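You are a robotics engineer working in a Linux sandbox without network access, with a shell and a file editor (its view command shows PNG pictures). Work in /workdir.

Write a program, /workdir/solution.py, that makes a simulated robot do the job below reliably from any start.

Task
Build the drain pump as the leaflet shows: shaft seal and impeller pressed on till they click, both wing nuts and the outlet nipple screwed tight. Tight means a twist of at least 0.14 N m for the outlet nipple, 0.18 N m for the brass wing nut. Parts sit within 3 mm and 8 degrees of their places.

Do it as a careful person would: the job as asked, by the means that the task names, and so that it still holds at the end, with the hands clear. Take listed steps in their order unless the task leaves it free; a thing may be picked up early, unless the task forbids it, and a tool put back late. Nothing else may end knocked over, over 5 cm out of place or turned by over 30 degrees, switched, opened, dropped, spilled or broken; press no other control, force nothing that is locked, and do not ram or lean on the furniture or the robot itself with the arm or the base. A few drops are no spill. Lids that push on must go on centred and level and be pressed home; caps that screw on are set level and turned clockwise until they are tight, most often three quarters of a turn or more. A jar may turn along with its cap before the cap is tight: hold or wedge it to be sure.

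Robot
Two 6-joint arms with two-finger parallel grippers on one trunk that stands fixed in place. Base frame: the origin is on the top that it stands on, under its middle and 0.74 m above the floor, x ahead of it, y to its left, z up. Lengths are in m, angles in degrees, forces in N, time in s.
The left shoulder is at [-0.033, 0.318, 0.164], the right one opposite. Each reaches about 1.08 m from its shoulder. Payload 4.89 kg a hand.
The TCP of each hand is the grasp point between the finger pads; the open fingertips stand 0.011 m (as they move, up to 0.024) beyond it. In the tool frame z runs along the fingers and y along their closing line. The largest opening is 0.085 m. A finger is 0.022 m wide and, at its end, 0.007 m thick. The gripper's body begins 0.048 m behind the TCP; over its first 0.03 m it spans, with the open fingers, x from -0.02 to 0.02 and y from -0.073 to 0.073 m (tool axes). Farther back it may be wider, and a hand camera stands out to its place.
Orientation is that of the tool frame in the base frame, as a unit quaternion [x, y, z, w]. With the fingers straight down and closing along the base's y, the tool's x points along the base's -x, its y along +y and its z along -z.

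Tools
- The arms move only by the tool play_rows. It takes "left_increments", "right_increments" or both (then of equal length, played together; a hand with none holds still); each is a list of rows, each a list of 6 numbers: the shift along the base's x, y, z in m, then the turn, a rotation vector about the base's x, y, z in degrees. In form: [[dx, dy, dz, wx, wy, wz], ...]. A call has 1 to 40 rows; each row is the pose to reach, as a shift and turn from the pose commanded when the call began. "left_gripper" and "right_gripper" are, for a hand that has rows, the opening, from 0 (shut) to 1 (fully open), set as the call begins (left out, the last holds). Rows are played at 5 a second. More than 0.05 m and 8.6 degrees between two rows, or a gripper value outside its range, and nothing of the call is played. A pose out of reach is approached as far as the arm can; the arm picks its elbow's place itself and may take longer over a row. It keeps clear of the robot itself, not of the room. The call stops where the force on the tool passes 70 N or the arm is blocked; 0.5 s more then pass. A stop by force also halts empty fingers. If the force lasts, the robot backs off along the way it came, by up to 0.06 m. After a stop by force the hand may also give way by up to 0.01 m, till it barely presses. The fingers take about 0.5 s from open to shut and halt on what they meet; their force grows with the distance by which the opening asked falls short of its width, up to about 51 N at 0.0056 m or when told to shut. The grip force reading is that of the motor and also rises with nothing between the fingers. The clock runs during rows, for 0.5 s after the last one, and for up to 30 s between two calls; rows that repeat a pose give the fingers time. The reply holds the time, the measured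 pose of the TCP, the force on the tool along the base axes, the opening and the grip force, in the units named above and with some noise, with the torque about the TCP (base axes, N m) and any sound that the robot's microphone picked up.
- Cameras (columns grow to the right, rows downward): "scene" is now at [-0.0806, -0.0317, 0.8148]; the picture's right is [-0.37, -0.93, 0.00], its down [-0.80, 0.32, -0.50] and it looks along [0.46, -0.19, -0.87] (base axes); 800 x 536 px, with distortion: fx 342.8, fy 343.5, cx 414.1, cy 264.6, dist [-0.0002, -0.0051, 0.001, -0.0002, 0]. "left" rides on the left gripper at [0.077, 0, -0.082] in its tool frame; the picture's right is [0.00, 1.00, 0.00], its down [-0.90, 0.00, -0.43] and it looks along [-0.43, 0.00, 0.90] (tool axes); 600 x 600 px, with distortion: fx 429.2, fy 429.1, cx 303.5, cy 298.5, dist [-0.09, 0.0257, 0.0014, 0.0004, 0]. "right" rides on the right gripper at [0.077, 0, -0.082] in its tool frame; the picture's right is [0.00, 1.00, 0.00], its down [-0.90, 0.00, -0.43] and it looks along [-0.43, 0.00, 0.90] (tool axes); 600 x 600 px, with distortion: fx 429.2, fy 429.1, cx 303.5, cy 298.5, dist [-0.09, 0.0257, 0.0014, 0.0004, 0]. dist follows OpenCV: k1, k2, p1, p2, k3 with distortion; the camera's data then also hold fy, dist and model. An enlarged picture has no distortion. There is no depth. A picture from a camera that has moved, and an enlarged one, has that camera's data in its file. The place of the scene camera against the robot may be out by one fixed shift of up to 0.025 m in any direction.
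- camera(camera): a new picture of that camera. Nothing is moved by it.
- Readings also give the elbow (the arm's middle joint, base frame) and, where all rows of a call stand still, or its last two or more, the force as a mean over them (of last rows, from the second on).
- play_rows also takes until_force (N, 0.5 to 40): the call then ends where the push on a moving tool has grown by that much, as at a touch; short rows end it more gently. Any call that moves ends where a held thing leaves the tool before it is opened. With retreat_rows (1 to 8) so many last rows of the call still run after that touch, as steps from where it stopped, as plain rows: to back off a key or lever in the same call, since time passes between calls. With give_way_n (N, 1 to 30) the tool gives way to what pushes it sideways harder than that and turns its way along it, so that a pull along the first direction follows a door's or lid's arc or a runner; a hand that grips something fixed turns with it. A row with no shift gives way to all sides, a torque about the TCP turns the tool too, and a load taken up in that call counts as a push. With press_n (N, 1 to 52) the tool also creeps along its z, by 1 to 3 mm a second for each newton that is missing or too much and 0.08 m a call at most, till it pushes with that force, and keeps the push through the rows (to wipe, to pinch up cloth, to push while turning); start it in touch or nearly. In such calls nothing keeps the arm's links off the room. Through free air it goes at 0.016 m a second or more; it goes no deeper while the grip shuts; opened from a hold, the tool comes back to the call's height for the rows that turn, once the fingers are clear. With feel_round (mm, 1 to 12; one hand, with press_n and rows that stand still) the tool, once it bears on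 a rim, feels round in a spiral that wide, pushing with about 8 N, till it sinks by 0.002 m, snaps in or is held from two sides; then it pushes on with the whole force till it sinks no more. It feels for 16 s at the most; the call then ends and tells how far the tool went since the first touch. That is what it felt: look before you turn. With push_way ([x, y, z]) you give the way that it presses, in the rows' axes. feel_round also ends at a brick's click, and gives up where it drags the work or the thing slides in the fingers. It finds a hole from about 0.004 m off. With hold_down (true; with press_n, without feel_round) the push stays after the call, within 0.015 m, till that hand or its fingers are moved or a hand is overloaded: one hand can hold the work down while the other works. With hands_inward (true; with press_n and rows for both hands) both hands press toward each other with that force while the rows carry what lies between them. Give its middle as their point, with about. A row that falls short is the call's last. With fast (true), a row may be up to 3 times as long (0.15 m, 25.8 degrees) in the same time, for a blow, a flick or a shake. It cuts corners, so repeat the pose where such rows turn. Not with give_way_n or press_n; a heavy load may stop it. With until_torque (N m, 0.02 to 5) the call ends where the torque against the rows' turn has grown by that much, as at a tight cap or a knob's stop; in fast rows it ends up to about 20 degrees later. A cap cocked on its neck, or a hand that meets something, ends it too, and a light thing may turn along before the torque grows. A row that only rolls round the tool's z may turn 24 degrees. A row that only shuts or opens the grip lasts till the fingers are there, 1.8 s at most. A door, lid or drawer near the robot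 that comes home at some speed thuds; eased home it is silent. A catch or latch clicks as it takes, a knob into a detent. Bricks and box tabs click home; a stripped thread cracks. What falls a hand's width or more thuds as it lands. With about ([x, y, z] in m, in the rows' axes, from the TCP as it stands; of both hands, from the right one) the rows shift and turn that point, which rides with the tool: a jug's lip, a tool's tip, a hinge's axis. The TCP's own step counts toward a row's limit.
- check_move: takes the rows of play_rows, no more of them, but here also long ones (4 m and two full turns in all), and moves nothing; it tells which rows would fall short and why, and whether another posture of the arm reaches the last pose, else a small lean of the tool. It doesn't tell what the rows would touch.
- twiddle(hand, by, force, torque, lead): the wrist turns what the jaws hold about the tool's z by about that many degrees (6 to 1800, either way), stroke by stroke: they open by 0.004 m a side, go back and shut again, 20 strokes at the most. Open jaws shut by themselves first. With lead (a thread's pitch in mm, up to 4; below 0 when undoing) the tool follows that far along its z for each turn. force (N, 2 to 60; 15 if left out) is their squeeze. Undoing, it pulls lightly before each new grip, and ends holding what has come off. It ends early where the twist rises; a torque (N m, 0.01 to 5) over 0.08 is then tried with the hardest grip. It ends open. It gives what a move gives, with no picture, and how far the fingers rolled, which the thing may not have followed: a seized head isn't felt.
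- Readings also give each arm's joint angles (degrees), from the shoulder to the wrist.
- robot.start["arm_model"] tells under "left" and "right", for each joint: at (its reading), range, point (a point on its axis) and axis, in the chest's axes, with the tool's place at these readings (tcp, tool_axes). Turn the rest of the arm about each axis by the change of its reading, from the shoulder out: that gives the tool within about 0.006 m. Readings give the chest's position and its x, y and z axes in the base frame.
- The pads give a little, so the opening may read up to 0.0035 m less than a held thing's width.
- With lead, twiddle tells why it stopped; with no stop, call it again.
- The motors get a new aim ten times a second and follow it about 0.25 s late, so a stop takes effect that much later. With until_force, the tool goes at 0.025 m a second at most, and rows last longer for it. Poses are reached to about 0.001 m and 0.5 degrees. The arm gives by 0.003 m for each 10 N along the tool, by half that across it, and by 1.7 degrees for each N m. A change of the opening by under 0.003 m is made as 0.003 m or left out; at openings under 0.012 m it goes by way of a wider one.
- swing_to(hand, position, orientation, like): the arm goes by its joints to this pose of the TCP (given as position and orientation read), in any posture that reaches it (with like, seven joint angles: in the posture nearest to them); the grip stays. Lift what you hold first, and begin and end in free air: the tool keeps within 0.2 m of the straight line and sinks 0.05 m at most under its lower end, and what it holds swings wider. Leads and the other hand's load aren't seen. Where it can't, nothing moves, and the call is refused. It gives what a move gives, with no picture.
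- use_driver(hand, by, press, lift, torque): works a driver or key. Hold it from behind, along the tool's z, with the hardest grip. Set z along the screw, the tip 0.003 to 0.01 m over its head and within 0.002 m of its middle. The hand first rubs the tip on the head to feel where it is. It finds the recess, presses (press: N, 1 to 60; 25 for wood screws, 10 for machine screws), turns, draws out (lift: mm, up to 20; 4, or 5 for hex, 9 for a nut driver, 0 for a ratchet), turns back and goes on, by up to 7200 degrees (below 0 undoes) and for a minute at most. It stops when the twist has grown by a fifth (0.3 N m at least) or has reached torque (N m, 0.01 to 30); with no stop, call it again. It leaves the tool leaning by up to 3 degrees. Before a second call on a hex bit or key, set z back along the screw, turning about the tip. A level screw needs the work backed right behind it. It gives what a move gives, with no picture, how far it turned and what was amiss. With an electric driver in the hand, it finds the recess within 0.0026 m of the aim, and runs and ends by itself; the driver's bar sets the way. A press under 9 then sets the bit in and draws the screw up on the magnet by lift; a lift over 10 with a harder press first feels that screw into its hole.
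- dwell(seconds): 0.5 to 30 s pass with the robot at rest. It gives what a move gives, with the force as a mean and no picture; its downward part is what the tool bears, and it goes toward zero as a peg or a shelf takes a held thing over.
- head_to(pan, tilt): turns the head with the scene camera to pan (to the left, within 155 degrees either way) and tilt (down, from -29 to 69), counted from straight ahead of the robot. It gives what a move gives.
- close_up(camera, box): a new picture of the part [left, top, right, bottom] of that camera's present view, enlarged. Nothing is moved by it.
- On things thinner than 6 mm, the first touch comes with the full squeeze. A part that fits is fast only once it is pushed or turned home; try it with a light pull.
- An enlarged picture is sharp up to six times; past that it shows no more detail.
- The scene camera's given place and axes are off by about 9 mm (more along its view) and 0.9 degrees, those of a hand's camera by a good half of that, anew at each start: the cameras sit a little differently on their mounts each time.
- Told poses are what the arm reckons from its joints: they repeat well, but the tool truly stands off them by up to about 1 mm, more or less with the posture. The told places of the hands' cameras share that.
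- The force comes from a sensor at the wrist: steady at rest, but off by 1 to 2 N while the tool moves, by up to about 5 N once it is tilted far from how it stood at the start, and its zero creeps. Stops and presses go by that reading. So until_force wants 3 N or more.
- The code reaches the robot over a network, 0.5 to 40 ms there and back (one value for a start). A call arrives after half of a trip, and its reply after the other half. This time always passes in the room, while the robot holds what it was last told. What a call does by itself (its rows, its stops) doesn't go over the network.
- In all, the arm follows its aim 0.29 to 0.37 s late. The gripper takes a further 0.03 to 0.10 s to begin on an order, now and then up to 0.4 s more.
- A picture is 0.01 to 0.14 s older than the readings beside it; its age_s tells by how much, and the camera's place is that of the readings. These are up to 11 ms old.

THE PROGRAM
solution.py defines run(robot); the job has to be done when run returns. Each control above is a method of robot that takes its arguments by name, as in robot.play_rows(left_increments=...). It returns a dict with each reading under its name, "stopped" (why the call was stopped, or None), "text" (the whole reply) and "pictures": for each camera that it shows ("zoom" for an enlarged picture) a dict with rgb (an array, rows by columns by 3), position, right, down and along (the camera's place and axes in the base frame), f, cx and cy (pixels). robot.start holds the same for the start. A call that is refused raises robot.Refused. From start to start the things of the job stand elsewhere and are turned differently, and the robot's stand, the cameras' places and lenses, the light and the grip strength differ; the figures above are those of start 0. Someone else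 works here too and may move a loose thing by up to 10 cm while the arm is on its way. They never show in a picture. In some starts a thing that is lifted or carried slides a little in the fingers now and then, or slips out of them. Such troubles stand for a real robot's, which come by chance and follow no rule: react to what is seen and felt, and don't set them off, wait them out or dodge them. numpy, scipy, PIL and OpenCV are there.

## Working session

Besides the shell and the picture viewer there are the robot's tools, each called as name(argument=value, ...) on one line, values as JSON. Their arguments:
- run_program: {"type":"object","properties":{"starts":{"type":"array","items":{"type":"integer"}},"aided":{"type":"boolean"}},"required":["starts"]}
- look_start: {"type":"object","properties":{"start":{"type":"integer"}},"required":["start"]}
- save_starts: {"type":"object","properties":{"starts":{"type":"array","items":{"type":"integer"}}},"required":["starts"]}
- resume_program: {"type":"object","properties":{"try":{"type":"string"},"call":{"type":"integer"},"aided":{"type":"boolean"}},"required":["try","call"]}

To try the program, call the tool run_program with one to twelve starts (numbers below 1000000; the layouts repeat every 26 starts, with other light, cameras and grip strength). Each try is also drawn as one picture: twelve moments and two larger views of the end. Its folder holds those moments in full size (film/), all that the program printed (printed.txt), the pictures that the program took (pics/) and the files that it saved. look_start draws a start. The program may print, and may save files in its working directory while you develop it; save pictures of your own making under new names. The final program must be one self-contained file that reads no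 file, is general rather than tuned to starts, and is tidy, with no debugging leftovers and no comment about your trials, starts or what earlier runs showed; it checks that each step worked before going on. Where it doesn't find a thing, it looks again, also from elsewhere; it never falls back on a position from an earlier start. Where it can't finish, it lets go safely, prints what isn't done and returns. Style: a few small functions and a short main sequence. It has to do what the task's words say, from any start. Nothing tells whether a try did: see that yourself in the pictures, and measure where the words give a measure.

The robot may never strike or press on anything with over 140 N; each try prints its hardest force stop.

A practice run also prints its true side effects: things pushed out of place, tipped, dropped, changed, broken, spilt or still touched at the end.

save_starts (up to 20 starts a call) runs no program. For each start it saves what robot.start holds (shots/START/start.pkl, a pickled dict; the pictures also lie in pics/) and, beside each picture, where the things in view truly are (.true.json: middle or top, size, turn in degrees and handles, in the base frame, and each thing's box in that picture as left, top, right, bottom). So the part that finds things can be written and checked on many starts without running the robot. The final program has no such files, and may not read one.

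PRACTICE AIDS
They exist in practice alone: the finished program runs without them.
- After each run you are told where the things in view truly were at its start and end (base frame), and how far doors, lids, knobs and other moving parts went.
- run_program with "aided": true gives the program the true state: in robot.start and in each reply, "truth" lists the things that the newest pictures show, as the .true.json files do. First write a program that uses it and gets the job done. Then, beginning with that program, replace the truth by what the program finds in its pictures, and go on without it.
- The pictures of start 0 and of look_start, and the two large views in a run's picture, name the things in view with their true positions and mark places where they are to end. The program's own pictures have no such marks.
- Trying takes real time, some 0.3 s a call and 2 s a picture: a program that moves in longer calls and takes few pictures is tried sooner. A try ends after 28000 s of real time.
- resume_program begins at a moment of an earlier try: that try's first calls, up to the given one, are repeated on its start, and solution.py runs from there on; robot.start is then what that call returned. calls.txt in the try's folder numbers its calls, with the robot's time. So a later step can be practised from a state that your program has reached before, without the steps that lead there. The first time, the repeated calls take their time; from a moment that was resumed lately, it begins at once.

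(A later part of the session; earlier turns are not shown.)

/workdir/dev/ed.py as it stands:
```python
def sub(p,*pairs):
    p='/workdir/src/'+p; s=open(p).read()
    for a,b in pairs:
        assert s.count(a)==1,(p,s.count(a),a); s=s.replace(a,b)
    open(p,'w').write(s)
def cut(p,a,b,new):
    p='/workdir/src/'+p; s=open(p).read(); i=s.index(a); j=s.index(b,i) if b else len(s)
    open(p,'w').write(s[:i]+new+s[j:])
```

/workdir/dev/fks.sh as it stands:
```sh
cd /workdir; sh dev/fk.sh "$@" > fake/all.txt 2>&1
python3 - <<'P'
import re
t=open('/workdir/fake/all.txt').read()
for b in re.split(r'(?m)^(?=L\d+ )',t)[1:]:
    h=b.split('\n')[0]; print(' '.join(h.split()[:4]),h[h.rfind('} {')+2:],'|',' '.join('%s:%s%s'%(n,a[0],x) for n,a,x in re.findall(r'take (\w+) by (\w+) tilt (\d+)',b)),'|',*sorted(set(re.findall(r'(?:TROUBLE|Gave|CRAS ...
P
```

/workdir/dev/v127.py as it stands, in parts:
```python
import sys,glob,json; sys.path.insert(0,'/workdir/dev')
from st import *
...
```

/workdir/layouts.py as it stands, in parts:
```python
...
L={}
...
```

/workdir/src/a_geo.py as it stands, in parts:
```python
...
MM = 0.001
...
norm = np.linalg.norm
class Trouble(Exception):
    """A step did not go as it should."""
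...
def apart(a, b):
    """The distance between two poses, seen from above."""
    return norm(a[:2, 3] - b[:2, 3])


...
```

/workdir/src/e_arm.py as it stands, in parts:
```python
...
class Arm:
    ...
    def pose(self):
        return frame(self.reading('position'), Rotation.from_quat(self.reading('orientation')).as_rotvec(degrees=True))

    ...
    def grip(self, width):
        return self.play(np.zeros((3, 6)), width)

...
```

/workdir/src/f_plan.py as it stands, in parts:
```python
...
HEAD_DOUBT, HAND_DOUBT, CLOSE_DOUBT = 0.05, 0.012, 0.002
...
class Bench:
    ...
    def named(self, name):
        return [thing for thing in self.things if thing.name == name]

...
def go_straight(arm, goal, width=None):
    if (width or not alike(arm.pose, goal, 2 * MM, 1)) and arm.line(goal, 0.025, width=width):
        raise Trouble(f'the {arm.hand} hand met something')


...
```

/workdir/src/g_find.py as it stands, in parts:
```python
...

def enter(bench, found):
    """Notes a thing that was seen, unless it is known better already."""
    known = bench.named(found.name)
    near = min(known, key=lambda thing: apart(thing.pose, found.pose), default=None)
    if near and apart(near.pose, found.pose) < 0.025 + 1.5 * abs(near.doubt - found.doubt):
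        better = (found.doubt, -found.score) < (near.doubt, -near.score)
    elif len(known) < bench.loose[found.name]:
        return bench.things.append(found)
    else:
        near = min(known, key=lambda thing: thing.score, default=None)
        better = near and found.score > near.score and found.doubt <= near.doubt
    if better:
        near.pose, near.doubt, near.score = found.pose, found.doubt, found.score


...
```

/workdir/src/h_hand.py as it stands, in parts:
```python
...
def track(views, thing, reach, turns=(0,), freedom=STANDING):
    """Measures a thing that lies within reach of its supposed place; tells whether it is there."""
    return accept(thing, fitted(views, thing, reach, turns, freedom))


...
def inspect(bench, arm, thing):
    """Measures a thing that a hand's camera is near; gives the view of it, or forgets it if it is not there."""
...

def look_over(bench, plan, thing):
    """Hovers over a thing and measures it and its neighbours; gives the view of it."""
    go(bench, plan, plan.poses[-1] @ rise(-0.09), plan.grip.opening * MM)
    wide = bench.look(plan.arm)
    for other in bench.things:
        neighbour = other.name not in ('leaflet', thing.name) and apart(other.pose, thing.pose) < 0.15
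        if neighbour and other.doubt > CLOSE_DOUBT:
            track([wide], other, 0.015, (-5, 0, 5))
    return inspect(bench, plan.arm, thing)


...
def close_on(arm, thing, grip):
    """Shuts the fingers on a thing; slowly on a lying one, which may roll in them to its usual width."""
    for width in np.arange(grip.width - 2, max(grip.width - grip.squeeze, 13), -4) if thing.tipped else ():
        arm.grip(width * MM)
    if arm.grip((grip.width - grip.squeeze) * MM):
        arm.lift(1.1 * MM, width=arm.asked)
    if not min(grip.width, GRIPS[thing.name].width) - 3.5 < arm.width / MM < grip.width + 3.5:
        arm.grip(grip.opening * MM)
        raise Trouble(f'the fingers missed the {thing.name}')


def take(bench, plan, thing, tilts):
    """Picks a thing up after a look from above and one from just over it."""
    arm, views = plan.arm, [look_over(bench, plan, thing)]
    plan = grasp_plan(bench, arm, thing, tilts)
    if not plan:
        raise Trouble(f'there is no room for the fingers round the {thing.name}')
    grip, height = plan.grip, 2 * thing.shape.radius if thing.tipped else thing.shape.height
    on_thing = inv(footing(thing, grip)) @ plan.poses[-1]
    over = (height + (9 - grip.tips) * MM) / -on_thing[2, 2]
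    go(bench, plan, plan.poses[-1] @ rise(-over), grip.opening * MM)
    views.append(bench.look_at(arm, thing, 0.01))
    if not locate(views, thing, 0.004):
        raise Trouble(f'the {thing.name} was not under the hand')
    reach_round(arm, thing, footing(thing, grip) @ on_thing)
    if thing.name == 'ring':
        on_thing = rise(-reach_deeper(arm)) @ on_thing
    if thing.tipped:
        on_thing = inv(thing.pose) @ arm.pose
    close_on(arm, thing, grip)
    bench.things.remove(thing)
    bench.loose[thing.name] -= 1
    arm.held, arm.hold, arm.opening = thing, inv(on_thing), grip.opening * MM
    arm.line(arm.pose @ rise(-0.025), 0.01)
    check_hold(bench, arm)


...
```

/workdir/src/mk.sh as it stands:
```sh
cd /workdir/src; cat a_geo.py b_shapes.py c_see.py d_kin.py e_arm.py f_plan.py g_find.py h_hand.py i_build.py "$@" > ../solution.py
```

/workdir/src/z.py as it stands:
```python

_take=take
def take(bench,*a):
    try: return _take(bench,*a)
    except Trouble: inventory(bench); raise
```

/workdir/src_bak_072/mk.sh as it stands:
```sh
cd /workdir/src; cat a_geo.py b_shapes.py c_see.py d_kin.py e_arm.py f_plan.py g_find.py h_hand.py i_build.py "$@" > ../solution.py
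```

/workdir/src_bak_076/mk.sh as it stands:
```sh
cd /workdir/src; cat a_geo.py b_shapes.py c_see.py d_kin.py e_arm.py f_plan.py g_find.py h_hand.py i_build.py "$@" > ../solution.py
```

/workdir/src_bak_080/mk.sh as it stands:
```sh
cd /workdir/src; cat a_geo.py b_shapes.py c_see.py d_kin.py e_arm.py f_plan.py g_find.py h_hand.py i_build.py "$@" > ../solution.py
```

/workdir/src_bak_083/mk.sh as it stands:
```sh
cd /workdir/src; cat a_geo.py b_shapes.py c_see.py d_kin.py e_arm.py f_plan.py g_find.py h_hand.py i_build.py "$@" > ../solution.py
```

```bash
cd /workdir && python - <<'E'
import sys; sys.path.insert(0,'/workdir/dev')
from ed import sub,cut
sub('g_find.py',('''def enter(bench, found):
''','''def same(thing, found):
    """Whether two sightings show one thing; those that are turned alike may lie farther apart."""
    turned_alike = abs(thing.pose[:3, 0] @ found.pose[:3, 0]) > 0.99
    return apart(thing.pose, found.pose) < (0.05 if turned_alike else 0.025) + 1.5 * abs(thing.doubt - found.doubt)


def enter(bench, found):
'''),('''    if near and apart(near.pose, found.pose) < 0.025 + 1.5 * abs(near.doubt - found.doubt):
''','''    if near and same(near, found):
'''))
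sub('h_hand.py',('''def look_over(bench, plan, thing):
''','''def unmeasured(bench, thing, reach):
    """The neighbours within reach of a thing that have not been seen from close by."""
    return [other for other in bench.things if other is not thing and other.name != 'leaflet'
            and other.doubt > CLOSE_DOUBT and apart(other.pose, thing.pose) < reach]


def look_over(bench, plan, thing):
'''),('''    for other in bench.things:
        neighbour = other.name not in ('leaflet', thing.name) and apart(other.pose, thing.pose) < 0.15
        if neighbour and other.doubt > CLOSE_DOUBT:
            track([wide], other, 0.015, (-5, 0, 5))
    return inspect(bench, plan.arm, thing)
''','''    for other in unmeasured(bench, thing, 0.15):
        track([wide], other, 0.015, (-5, 0, 5))
    view = inspect(bench, plan.arm, thing)
    for double in bench.named(thing.name):
        if double is not thing and apart(double.pose, thing.pose) < 0.008 + double.doubt:
            bench.things.remove(double)
    return view
'''),('''    """Picks a thing up after a look from above and one from just over it."""
''','''    """Picks a thing up after a look from above and one from just over it.

    If the fingers have no room, neighbours that the look did not bear out are forgotten."""
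'''),('''    if not plan:
        raise Trouble(f'there is no room for the fingers round''','''    if not plan:
        for other in unmeasured(bench, thing, 0.07):
            bench.things.remove(other)
        raise Trouble(f'there is no room for the fingers round'''),
('''        arm.grip(grip.opening * MM)
        raise Trouble(f'the fingers missed''','''        arm.grip(grip.opening * MM)
        arm.missed.append(arm.pose)
        raise Trouble(f'the fingers missed'''))
sub('f_plan.py',('''width=width):
        raise Trouble(f'the {arm.hand} hand met''','''width=width):
        arm.missed.append(goal)
        raise Trouble(f'the {arm.hand} hand met'''))
E
grep -n "doubt" src/i_build.py; python - <<'E'
import sys,numpy as np; sys.path.insert(0,'/workdir')
from layouts import L
o=[]
for s in range(26):
    n=[t for t in L[s] if 'nut' in t['name']]
    if len(n)==2: o.append((round(np.linalg.norm(np.subtract(n[0]['centre'],n[1]['centre']))*1000),s,(n[0]['yaw']-n[1]['yaw'])%180))
print(sorted(o)[:6])
E
```

```text
[(62, 5, 34.0), (76, 1, 90.0), (88, 8, 152.0), (96, 23, 120.0), (100, 9, 5.0), (113, 16, 106.0)]
```

```bash
cd /workdir && sed -i "s/^LAST=.*/LAST=11/; s/^RESUME=.*/RESUME=('086_start219',9)/" src/y.py; sh src/mk.sh x_dbg.py y.py z.py
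```

```text
(no output)
```

resume_program(try="086_start219", call=248)

```text
start 219: the program ran to its end; ended at 642 s after 129 calls; force stops 0; side effects: none; picture: runs/087_start219/film.png
truly, at the start (base frame, m): drain pump motor middle [0.141, -0.276, 0.056], turned -106.0 degrees; sealing ring middle [-0.035, 0.182, 0.022], turned -18.0 degrees; pump housing middle [0.373, -0.29, 0.029], turned 137.0 degrees; impeller middle [-0.085, -0.223, 0.007], turned 60.0 degrees; brass wing nut middle [0.258, -0.138, 0.009], turned -39.0 degrees; brass wing nut middle [0.258, -0.377, 0.009], turned -112.0 degrees; outlet nipple middle [0.068, -0.151, 0.02], turned -65.0 degrees; leaflet middle [0.323, 0.046, 0.133], turned -51.0 degrees
truly, at the end (base frame, m): drain pump motor middle [0.17, -0.121, 0.056], turned -107.0 degrees; sealing ring middle [0.17, -0.12, 0.069], turned -134.0 degrees; pump housing middle [0.15, -0.115, 0.1], turned -107.0 degrees; impeller middle [0.17, -0.121, 0.091], turned 124.0 degrees; brass wing nut middle [0.185, -0.071, 0.113], turned -31.0 degrees; brass wing nut middle [0.155, -0.17, 0.117], turned 66.0 degrees; outlet nipple middle [0.068, -0.151, 0.02], turned -65.0 degrees; leaflet middle [0.323, 0.046, 0.133], turned -51.0 degrees
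END t=642 pics=34 cpu=33
```

```bash
cd /workdir && sed -i "s/^LAST=.*/LAST=99/; s/^RESUME=.*/RESUME=None/" src/y.py; sh src/mk.sh; awk 'length>120{print FILENAME": "FNR}' solution.py; grep -n "STEP\|track nut\|TROUBLE\|seen nut" runs/087_start219/log.txt | cut -c1-150 | head -30; sh dev/fks.sh > /tmp/fks_after4.txt 2>&1; grep -c . /tmp/fks_after4.txt; grep -i "trouble\|gave\|error\|{'" /tmp/fks_after4.txt | cut -c1-220
```

```text
1:STEP 9 start the first wing nut call 248 t=0 cpu=1
2:   track nut True (258.5 -137.4 0.0 | 141.4 lean 0.0) share 0.81 o001_nut
3:   track nut True (258.7 -137.7 0.0 | 141.5 lean 0.0) share 0.80 o002_nut
4:   track nut True (258.5 -137.7 0.0 | 141.2 lean 0.0) share 0.71 o003_nut
20:STEP 10 run the first wing nut down call 280 t=451 cpu=6
22:   track nut True (184.0 -71.4 109.3 | -89.7 lean 0.0) share 0.87 o010_nut
44:STEP 11 start the second wing nut call 308 t=526 cpu=7
56:   seen nut (259.0 -377.6 0.0 | 67.6 lean 0.0) doubt 0.012 score 0.71
57:   track nut True (258.3 -376.8 0.0 | 68.0 lean 0.0) share 0.75 o011_nut
58:   track nut True (258.3 -376.8 0.0 | 67.8 lean 0.0) share 0.78 o012_nut
67:   track nut True (350.9 -329.7 0.0 | 98.0 lean 0.0) share 0.82 o015_nut
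68:   track nut True (350.8 -329.6 0.0 | 98.1 lean 0.0) share 0.78 o016_nut
26
L16 t=601 h=[0.03/0.06/0.17] cpu=17 {} | seal:r12 impeller:r35 nut:r12 | TROUBLE lay_on_shaft('impeller',): there is no room for the fingers round the 
L25 t=646 h=[0.04/0.08/0.17] cpu=23 {'left-arm': (0.013, 'stand_motor', 51)} | motor:l12 seal:r12 impeller:r35 ball:r12 | MOTOR rows 31 high 6 max 0.10 
```

```bash
cd /workdir && cp -r src src_bak_088 && sh src/mk.sh && grep -c "Spy\|pickle" solution.py
```

```text
0
```

run_program(starts=[245,271,238,270,179,188,191,194,197,199,203,213])

```text
start 245: the program ran to its end; ended at 1236 s after 784 calls; force stops 0; side effects: none; picture: runs/088_start245/film.png
truly, at the start (base frame, m): drain pump motor middle [0.141, -0.276, 0.056], turned -106.0 degrees; sealing ring middle [-0.035, 0.182, 0.022], turned -18.0 degrees; pump housing middle [0.373, -0.29, 0.029], turned 137.0 degrees; shaft seal middle [0.075, 0.028, 0.006], turned -95.0 degrees; impeller middle [-0.085, -0.223, 0.007], turned 60.0 degrees; brass wing nut middle [0.258, -0.138, 0.009], turned -39.0 degrees; brass wing nut middle [0.258, -0.377, 0.009], turned -112.0 degrees; outlet nipple middle [0.068, -0.151, 0.02], turned -65.0 degrees; leaflet middle [0.323, 0.046, 0.133], turned -51.0 degrees
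truly, at the end (base frame, m): drain pump motor middle [0.171, -0.15, 0.056], turned -61.0 degrees; sealing ring middle [0.171, -0.15, 0.068], turned -86.0 degrees; pump housing middle [0.152, -0.16, 0.1], turned -61.0 degrees; check ball middle [0.123, -0.176, 0.103], turned 74.0 degrees; impeller middle [0.171, -0.15, 0.091], turned 69.0 degrees; brass wing nut middle [0.145, -0.105, 0.112], turned 129.0 degrees; brass wing nut middle [0.196, -0.196, 0.112], turned 95.0 degrees; outlet nipple middle [0.122, -0.177, 0.123], turned -178.0 degrees; leaflet middle [0.323, 0.046, 0.133], turned -51.0 degrees; small parts board middle [-0.007, 0.173, 0.01], turned -18.0 degrees
The pump is built.

start 271: the program ran to its end; ended at 1193 s after 728 calls; force stops 0; side effects: none; picture: runs/088_start271/film.png
truly, at the start (base frame, m): drain pump motor middle [0.141, -0.276, 0.056], turned -106.0 degrees; sealing ring middle [-0.035, 0.182, 0.022], turned -18.0 degrees; pump housing middle [0.373, -0.29, 0.029], turned 137.0 degrees; impeller middle [-0.085, -0.223, 0.007], turned 60.0 degrees; brass wing nut middle [0.258, -0.138, 0.009], turned -39.0 degrees; brass wing nut middle [0.258, -0.377, 0.009], turned -112.0 degrees; outlet nipple middle [0.068, -0.151, 0.02], turned -65.0 degrees; leaflet middle [0.325, 0.045, 0.133], turned -51.0 degrees
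truly, at the end (base frame, m): drain pump motor middle [0.168, -0.118, 0.056], turned -108.0 degrees; pump housing middle [0.147, -0.111, 0.1], turned -108.0 degrees; check ball middle [0.114, -0.101, 0.103], turned 98.0 degrees; impeller middle [0.168, -0.118, 0.091], turned 2.0 degrees; brass wing nut middle [0.184, -0.069, 0.112], turned 30.0 degrees; brass wing nut middle [0.152, -0.168, 0.112], turned 168.0 degrees; outlet nipple middle [0.114, -0.101, 0.123], turned 144.0 degrees; leaflet middle [0.325, 0.045, 0.133], turned -51.0 degrees; small parts board middle [-0.006, 0.173, 0.01], turned -18.0 degrees
Setback: the seal was not under the hand.
Setback: the seal was not where it had been seen.
The pump is built.

start 238: the program ran to its end; ended at 1038 s after 685 calls; force stops 0; side effects: none; picture: runs/088_start238/film.png
truly, at the start (base frame, m): drain pump motor middle [0.216, 0.003, 0.056], turned 109.0 degrees; sealing ring middle [-0.047, -0.217, 0.022], turned 86.0 degrees; pump housing middle [0.008, 0.147, 0.029], turned -113.0 degrees; check ball middle [0.139, -0.119, 0.008], turned -85.0 degrees; shaft seal middle [0.132, 0.116, 0.006], turned 4.0 degrees; impeller middle [0.078, -0.182, 0.007], turned 168.0 degrees; brass wing nut middle [0.031, 0.283, 0.009], turned -79.0 degrees; brass wing nut middle [0.194, 0.14, 0.009], turned 52.0 degrees; outlet nipple middle [0.126, 0.213, 0.02], turned 129.0 degrees
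truly, at the end (base frame, m): drain pump motor middle [0.22, 0.003, 0.056], turned 106.0 degrees; sealing ring middle [0.221, 0.003, 0.068], turned 9.0 degrees; pump housing middle [0.241, 0.009, 0.1], turned 106.0 degrees; impeller middle [0.22, 0.003, 0.091], turned -125.0 degrees; brass wing nut middle [0.206, 0.053, 0.112], turned 22.0 degrees; brass wing nut middle [0.234, -0.047, 0.112], turned 174.0 degrees; outlet nipple middle [0.274, 0.019, 0.123], turned 119.0 degrees; leaflet middle [-0.181, 0.113, 0.133], turned 90.0 degrees
Setback: the impeller slipped from the fingers.
Setback: there is no room for the fingers round the ring.
The pump is built.

start 270: the program ran to its end; ended at 1086 s after 693 calls; force stops 0; side effects: none; picture: runs/088_start270/film.png
truly, at the start (base frame, m): drain pump motor middle [0.197, 0.079, 0.056], turned -93.0 degrees; sealing ring middle [-0.034, -0.263, 0.022], turned 53.0 degrees; pump housing middle [0.167, 0.303, 0.029], turned -104.0 degrees; check ball middle [0.105, -0.037, 0.008], turned -38.0 degrees; shaft seal middle [0.273, -0.132, 0.006], turned 167.0 degrees; impeller middle [0.174, -0.097, 0.007], turned 59.0 degrees; brass wing nut middle [0.096, 0.016, 0.009], turned 97.0 degrees; brass wing nut middle [0.044, 0.282, 0.009], turned 162.0 degrees; outlet nipple middle [0.067, 0.127, 0.02], turned -49.0 degrees
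truly, at the end (base frame, m): drain pump motor middle [0.196, 0.079, 0.056], turned -93.0 degrees; sealing ring middle [0.196, 0.079, 0.068], turned -9.0 degrees; pump housing middle [0.175, 0.08, 0.1], turned -93.0 degrees; check ball middle [0.141, 0.082, 0.103], turned -41.0 degrees; impeller middle [0.196, 0.079, 0.091], turned 97.0 degrees; brass wing nut middle [0.198, 0.131, 0.112], turned 46.0 degrees; brass wing nut middle [0.194, 0.027, 0.112], turned 14.0 degrees; outlet nipple middle [0.141, 0.081, 0.123], turned 76.0 degrees; leaflet middle [-0.174, 0.079, 0.133], turned 85.0 degrees
The pump is built.

start 179: the program ran to its end; ended at 1061 s after 666 calls; force stops 0; side effects: none; picture: runs/088_start179/film.png
truly, at the start (base frame, m): drain pump motor middle [0.354, -0.29, 0.056], turned 106.0 degrees; sealing ring middle [0.171, -0.136, 0.022], turned -35.0 degrees; pump housing middle [0.452, -0.499, 0.029], turned -48.0 degrees; check ball middle [0.235, -0.133, 0.017], turned 40.0 degrees; shaft seal middle [0.268, -0.37, 0.006], turned -142.0 degrees; impeller middle [0.188, -0.333, 0.007], turned 39.0 degrees; brass wing nut middle [0.525, -0.704, 0.009], turned 150.0 degrees; brass wing nut middle [0.597, -0.641, 0.009], turned 30.0 degrees; outlet nipple middle [0.452, -0.644, 0.02], turned -49.0 degrees; leaflet middle [0.503, -0.102, 0.133], turned -42.0 degrees; small parts board middle [0.195, -0.154, 0.01], turned -35.0 degrees
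truly, at the end (base frame, m): drain pump motor middle [0.355, -0.295, 0.056], turned 107.0 degrees; sealing ring middle [0.355, -0.295, 0.068], turned 7.0 degrees; pump housing middle [0.376, -0.289, 0.1], turned 107.0 degrees; check ball middle [0.409, -0.279, 0.103], turned -64.0 degrees; impeller middle [0.355, -0.295, 0.091], turned 96.0 degrees; brass wing nut middle [0.34, -0.245, 0.112], turned 138.0 degrees; brass wing nut middle [0.37, -0.344, 0.112], turned -38.0 degrees; outlet nipple middle [0.409, -0.279, 0.123], turned -122.0 degrees; leaflet middle [0.506, -0.099, 0.133], turned -43.0 degrees; small parts board middle [0.195, -0.154, 0.01], turned -35.0 degrees
Setback: the ball was not where it had been seen.
Setback: the fingers met something at the ball.
The pump is built.

start 188: the program ran to its end; ended at 923 s after 614 calls; force stops 0; side effects: none; picture: runs/088_start188/film.png
truly, at the start (base frame, m): drain pump motor middle [0.298, -0.252, 0.056], turned 129.0 degrees; sealing ring middle [0.151, -0.085, 0.022], turned -45.0 degrees; pump housing middle [0.711, -0.508, 0.029], turned -88.0 degrees; check ball middle [0.247, -0.077, 0.008], turned -33.0 degrees; shaft seal middle [0.202, 0.013, 0.006], turned -78.0 degrees; impeller middle [0.001, -0.205, 0.007], turned -4.0 degrees; brass wing nut middle [0.487, -0.549, 0.009], turned 145.0 degrees; brass wing nut middle [0.528, -0.389, 0.009], turned -164.0 degrees; outlet nipple middle [0.339, -0.408, 0.02], turned -74.0 degrees; leaflet middle [0.456, -0.09, 0.133], turned -42.0 degrees; small parts board middle [0.172, -0.106, 0.01], turned -45.0 degrees
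truly, at the end (base frame, m): drain pump motor middle [0.3, -0.252, 0.056], turned 129.0 degrees; sealing ring middle [0.3, -0.252, 0.068], turned -151.0 degrees; pump housing middle [0.316, -0.239, 0.1], turned 129.0 degrees; check ball middle [0.343, -0.217, 0.103], turned -70.0 degrees; impeller middle [0.3, -0.252, 0.091], turned 79.0 degrees; brass wing nut middle [0.267, -0.212, 0.112], turned -37.0 degrees; brass wing nut middle [0.332, -0.293, 0.112], turned -27.0 degrees; outlet nipple middle [0.343, -0.217, 0.123], turned 69.0 degrees; leaflet middle [0.456, -0.09, 0.133], turned -42.0 degrees; small parts board middle [0.172, -0.106, 0.01], turned -45.0 degrees
Setback: the nut was not under the hand.
Setback: the nut was not where it had been seen.
The pump is built.

start 191: the program ran to its end; ended at 965 s after 633 calls; force stops 0; side effects: none; picture: runs/088_start191/film.png
truly, at the start (base frame, m): drain pump motor middle [0.327, -0.36, 0.056], turned 132.0 degrees; sealing ring middle [0.132, -0.04, 0.022], turned -19.0 degrees; pump housing middle [0.71, -0.49, 0.029], turned 93.0 degrees; check ball middle [0.049, -0.068, 0.008], turned -82.0 degrees; shaft seal middle [0.287, -0.169, 0.006], turned 108.0 degrees; impeller middle [0.258, -0.231, 0.007], turned 89.0 degrees; brass wing nut middle [0.483, -0.417, 0.009], turned -117.0 degrees; brass wing nut middle [0.544, -0.496, 0.009], turned 58.0 degrees; outlet nipple middle [0.456, -0.352, 0.02], turned -52.0 degrees; leaflet middle [0.516, -0.179, 0.133], turned -47.0 degrees; small parts board middle [0.16, -0.05, 0.01], turned -19.0 degrees
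truly, at the end (base frame, m): drain pump motor middle [0.327, -0.354, 0.056], turned 135.0 degrees; pump housing middle [0.341, -0.339, 0.1], turned 135.0 degrees; check ball middle [0.366, -0.314, 0.103], turned -114.0 degrees; shaft seal middle [0.327, -0.354, 0.077], turned -2.0 degrees; impeller middle [0.327, -0.354, 0.091], turned -95.0 degrees; brass wing nut middle [0.363, -0.391, 0.112], turned -43.0 degrees; brass wing nut middle [0.29, -0.317, 0.112], turned -64.0 degrees; outlet nipple middle [0.366, -0.314, 0.123], turned 4.0 degrees; leaflet middle [0.516, -0.179, 0.133], turned -47.0 degrees; small parts board middle [0.16, -0.05, 0.01], turned -19.0 degrees
Setback: the impeller was not under the hand.
Setback: the impeller was not where it had been seen.
Setback: the impeller does not go down to its seat.
The pump is built.

start 194: the program ran to its end; ended at 947 s after 622 calls; force stops 0; side effects: none; picture: runs/088_start194/film.png
truly, at the start (base frame, m): drain pump motor middle [0.245, -0.417, 0.056], turned 75.0 degrees; sealing ring middle [0.159, -0.19, 0.022], turned -63.0 degrees; pump housing middle [0.437, -0.546, 0.029], turned -112.0 degrees; check ball middle [0.105, 0.004, 0.008], turned 14.0 degrees; shaft seal middle [0.269, -0.147, 0.006], turned -173.0 degrees; impeller middle [0.461, -0.347, 0.007], turned 175.0 degrees; brass wing nut middle [0.719, -0.579, 0.009], turned 34.0 degrees; brass wing nut middle [0.568, -0.487, 0.009], turned -138.0 degrees; outlet nipple middle [0.547, -0.413, 0.02], turned 12.0 degrees; leaflet middle [0.5, -0.123, 0.133], turned -48.0 degrees; small parts board middle [0.173, -0.216, 0.01], turned -63.0 degrees
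truly, at the end (base frame, m): drain pump motor middle [0.351, -0.298, 0.056], turned 73.0 degrees; sealing ring middle [0.351, -0.297, 0.068], turned 171.0 degrees; pump housing middle [0.372, -0.304, 0.1], turned 73.0 degrees; check ball middle [0.406, -0.314, 0.103], turned 178.0 degrees; shaft seal middle [0.351, -0.298, 0.077], turned 161.0 degrees; impeller middle [0.351, -0.298, 0.091], turned -177.0 degrees; brass wing nut middle [0.366, -0.248, 0.112], turned -38.0 degrees; brass wing nut middle [0.337, -0.348, 0.112], turned 140.0 degrees; outlet nipple middle [0.405, -0.314, 0.123], turned -159.0 degrees; leaflet middle [0.5, -0.123, 0.133], turned -48.0 degrees; small parts board middle [0.173, -0.216, 0.01], turned -63.0 degrees
The pump is built.

start 197: the program ran to its end; ended at 1080 s after 638 calls; force stops 0; side effects: none; picture: runs/088_start197/film.png
truly, at the start (base frame, m): drain pump motor middle [0.296, -0.278, 0.056], turned -157.0 degrees; sealing ring middle [0.124, -0.061, 0.022], turned -46.0 degrees; pump housing middle [0.562, -0.549, 0.029], turned -21.0 degrees; check ball middle [0.082, -0.127, 0.008], turned 126.0 degrees; shaft seal middle [0.133, -0.313, 0.006], turned -120.0 degrees; impeller middle [0.276, 0.086, 0.007], turned -99.0 degrees; brass wing nut middle [0.44, -0.483, 0.009], turned 111.0 degrees; brass wing nut middle [0.522, -0.716, 0.009], turned -147.0 degrees; outlet nipple middle [0.201, -0.399, 0.02], turned 138.0 degrees; leaflet middle [0.465, -0.145, 0.133], turned -43.0 degrees
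truly, at the end (base frame, m): drain pump motor middle [0.356, -0.362, 0.056], turned -21.0 degrees; sealing ring middle [0.355, -0.362, 0.068], turned -117.0 degrees; pump housing middle [0.348, -0.382, 0.1], turned -20.0 degrees; impeller middle [0.356, -0.362, 0.091], turned -30.0 degrees; brass wing nut middle [0.307, -0.344, 0.112], turned 138.0 degrees; brass wing nut middle [0.404, -0.38, 0.112], turned 133.0 degrees; outlet nipple middle [0.336, -0.414, 0.123], turned -82.0 degrees; leaflet middle [0.465, -0.145, 0.133], turned -43.0 degrees
The pump is built.

start 199: the program ran to its end; ended at 991 s after 633 calls; force stops 0; side effects: none; picture: runs/088_start199/film.png
truly, at the start (base frame, m): drain pump motor middle [0.256, -0.409, 0.056], turned 144.0 degrees; sealing ring middle [0.067, -0.097, 0.022], turned -16.0 degrees; pump housing middle [0.577, -0.475, 0.029], turned -116.0 degrees; check ball middle [0.306, -0.163, 0.008], turned 73.0 degrees; shaft seal middle [0.197, -0.169, 0.006], turned 173.0 degrees; impeller middle [0.193, -0.26, 0.007], turned -115.0 degrees; brass wing nut middle [0.442, -0.341, 0.009], turned 119.0 degrees; brass wing nut middle [0.377, -0.616, 0.009], turned 125.0 degrees; outlet nipple middle [0.656, -0.592, 0.02], turned -80.0 degrees; leaflet middle [0.467, -0.111, 0.133], turned -42.0 degrees; small parts board middle [0.095, -0.106, 0.01], turned -16.0 degrees
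truly, at the end (base frame, m): drain pump motor middle [0.352, -0.39, 0.056], turned 144.0 degrees; pump housing middle [0.364, -0.373, 0.1], turned 144.0 degrees; check ball middle [0.385, -0.346, 0.103], turned 77.0 degrees; impeller middle [0.352, -0.39, 0.091], turned -167.0 degrees; brass wing nut middle [0.31, -0.359, 0.112], turned -77.0 degrees; brass wing nut middle [0.394, -0.421, 0.112], turned -57.0 degrees; outlet nipple middle [0.384, -0.346, 0.123], turned 33.0 degrees; leaflet middle [0.467, -0.111, 0.133], turned -42.0 degrees
Setback: the impeller was not under the hand.
Setback: the impeller was not where it had been seen.
The pump is built.

start 203: the program ran to its end; ended at 1020 s after 654 calls; force stops 0; side effects: none; picture: runs/088_start203/film.png
truly, at the start (base frame, m): drain pump motor middle [0.246, -0.392, 0.056], turned -81.0 degrees; sealing ring middle [0.147, -0.089, 0.022], turned -53.0 degrees; pump housing middle [0.711, -0.428, 0.029], turned -61.0 degrees; check ball middle [0.242, -0.058, 0.008], turned -29.0 degrees; shaft seal middle [0.239, -0.225, 0.006], turned -57.0 degrees; brass wing nut middle [0.536, -0.451, 0.009], turned -119.0 degrees; brass wing nut middle [0.395, -0.434, 0.009], turned -20.0 degrees; outlet nipple middle [0.288, -0.587, 0.02], turned -122.0 degrees; leaflet middle [0.516, -0.146, 0.133], turned -41.0 degrees; small parts board middle [0.165, -0.113, 0.01], turned -53.0 degrees
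truly, at the end (base frame, m): drain pump motor middle [0.351, -0.298, 0.056], turned -127.0 degrees; sealing ring middle [0.351, -0.298, 0.068], turned -37.0 degrees; pump housing middle [0.334, -0.286, 0.1], turned -127.0 degrees; check ball middle [0.306, -0.266, 0.103], turned -34.0 degrees; shaft seal middle [0.351, -0.298, 0.077], turned 136.0 degrees; impeller middle [0.351, -0.298, 0.091], turned -57.0 degrees; brass wing nut middle [0.32, -0.34, 0.112], turned 114.0 degrees; brass wing nut middle [0.382, -0.257, 0.112], turned 160.0 degrees; outlet nipple middle [0.306, -0.265, 0.123], turned -54.0 degrees; leaflet middle [0.516, -0.146, 0.133], turned -41.0 degrees; small parts board middle [0.165, -0.113, 0.01], turned -53.0 degrees
Setback: the impeller was not under the hand.
Setback: the impeller was not where it had been seen.
The pump is built.

start 213: the program ran to its end; ended at 1005 s after 664 calls; force stops 0; side effects: none; picture: runs/088_start213/film.png
truly, at the start (base frame, m): drain pump motor middle [0.297, -0.376, 0.056], turned 29.0 degrees; sealing ring middle [0.095, -0.2, 0.022], turned -53.0 degrees; pump housing middle [0.595, -0.571, 0.029], turned -98.0 degrees; check ball middle [0.263, -0.133, 0.008], turned 177.0 degrees; shaft seal middle [0.3, -0.031, 0.006], turned -131.0 degrees; brass wing nut middle [0.414, -0.417, 0.009], turned -97.0 degrees; brass wing nut middle [0.453, -0.465, 0.009], turned 48.0 degrees; outlet nipple middle [0.405, -0.303, 0.02], turned -75.0 degrees; leaflet middle [0.517, -0.183, 0.133], turned -40.0 degrees
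truly, at the end (base frame, m): drain pump motor middle [0.35, -0.512, 0.056], turned 118.0 degrees; pump housing middle [0.368, -0.502, 0.1], turned 118.0 degrees; check ball middle [0.399, -0.486, 0.103], turned -14.0 degrees; impeller middle [0.35, -0.512, 0.091], turned 7.0 degrees; brass wing nut middle [0.374, -0.558, 0.112], turned 100.0 degrees; brass wing nut middle [0.325, -0.466, 0.112], turned -86.0 degrees; outlet nipple middle [0.399, -0.486, 0.123], turned -144.0 degrees; leaflet middle [0.517, -0.183, 0.133], turned -40.0 degrees
Setback: the seal was not under the hand.
Setback: the seal was not where it had been seen.
The pump is built.
```

```bash
cd /workdir && cmp solution.py runs/088_start213/solution.py && echo SAME; wc -l solution.py; ls -d runs/088_*; ls runs/088_start213; grep -nE "open\(|pickle|truth|imwrite|np\.save|np\.load|TODO|DEBUG" solution.py | head -20; for d in runs/088_*; do echo "== $d"; tail -n 6 $d/printed.txt; done
```

```text
SAME
2241 solution.py
runs/088_start179
runs/088_start188
runs/088_start191
runs/088_start194
runs/088_start197
runs/088_start199
runs/088_start203
runs/088_start213
runs/088_start238
runs/088_start245
runs/088_start270
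runs/088_start271
calls.txt
film
film.png
pics
printed.txt
solution.py
== runs/088_start179
Setback: the ball was not where it had been seen.
Setback: the fingers met something at the ball.
The pump is built.
== runs/088_start188
Setback: the nut was not under the hand.
Setback: the nut was not where it had been seen.
The pump is built.
== runs/088_start191
Setback: the impeller was not under the hand.
Setback: the impeller was not where it had been seen.
Setback: the impeller does not go down to its seat.
The pump is built.
== runs/088_start194
The pump is built.
== runs/088_start197
The pump is built.
== runs/088_start199
Setback: the impeller was not under the hand.
Setback: the impeller was not where it had been seen.
The pump is built.
== runs/088_start203
Setback: the impeller was not under the hand.
Setback: the impeller was not where it had been seen.
The pump is built.
== runs/088_start213
Setback: the seal was not under the hand.
Setback: the seal was not where it had been seen.
The pump is built.
== runs/088_start238
Setback: the impeller slipped from the fingers.
Setback: there is no room for the fingers round the ring.
The pump is built.
== runs/088_start245
The pump is built.
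== runs/088_start270
The pump is built.
== runs/088_start271
Setback: the seal was not under the hand.
Setback: the seal was not where it had been seen.
The pump is built.
```

View /workdir/runs/088_start238/film.png

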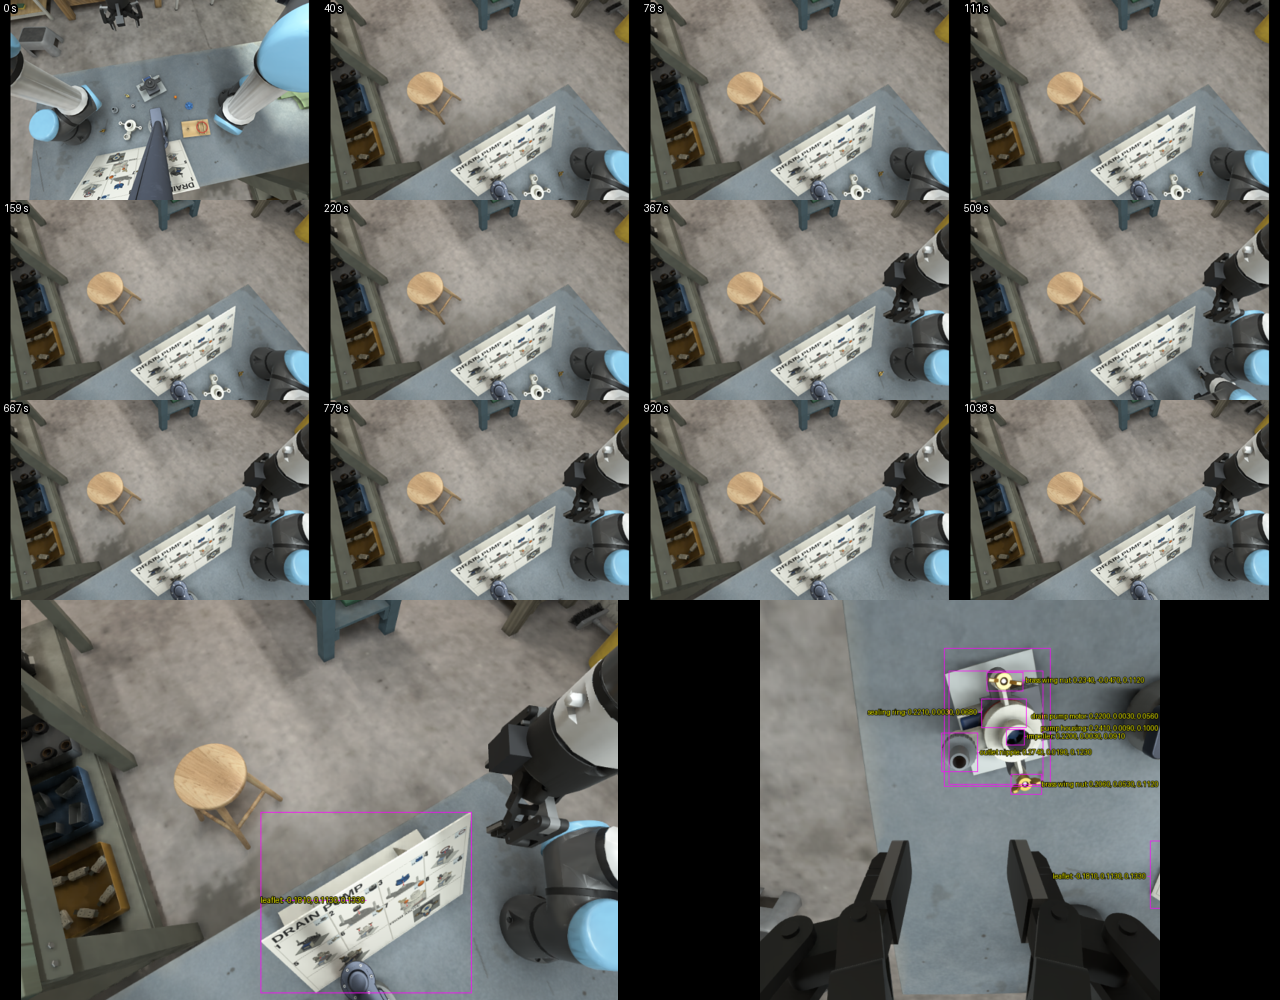

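View /workdir/runs/088_start179/film.png

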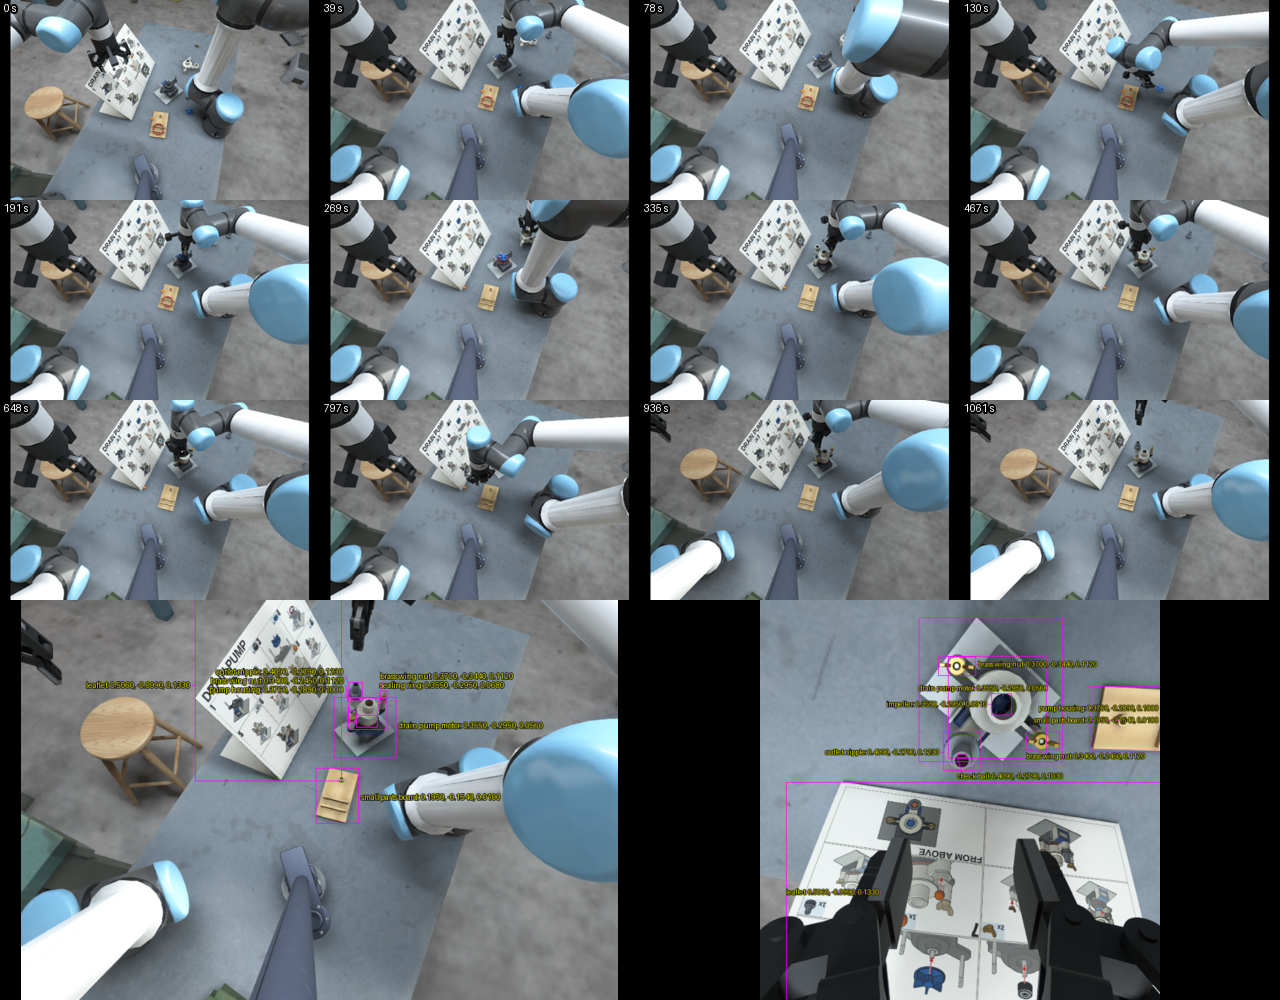

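View /workdir/runs/088_start191/film.png

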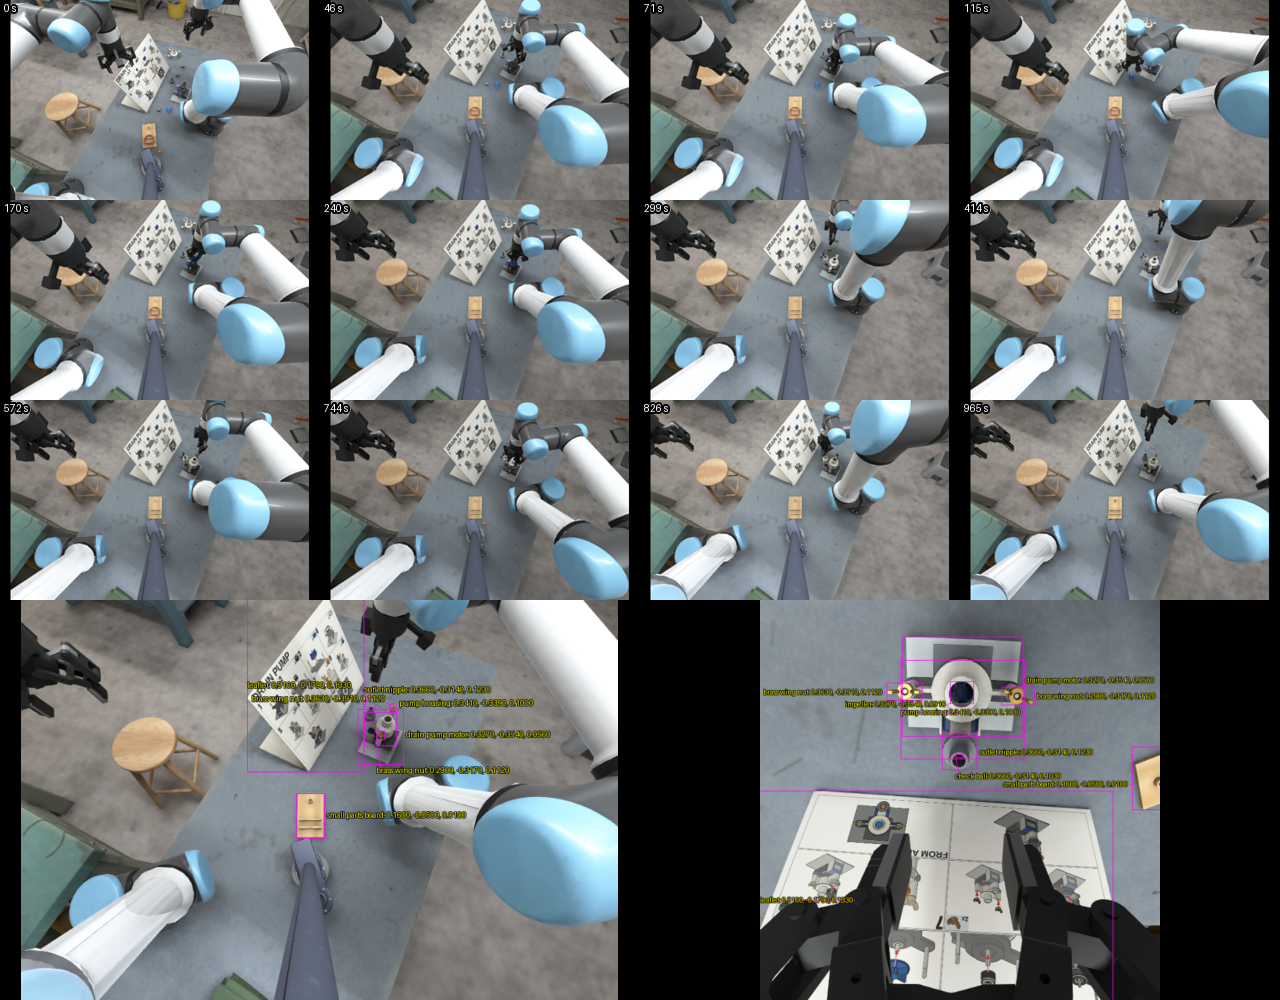

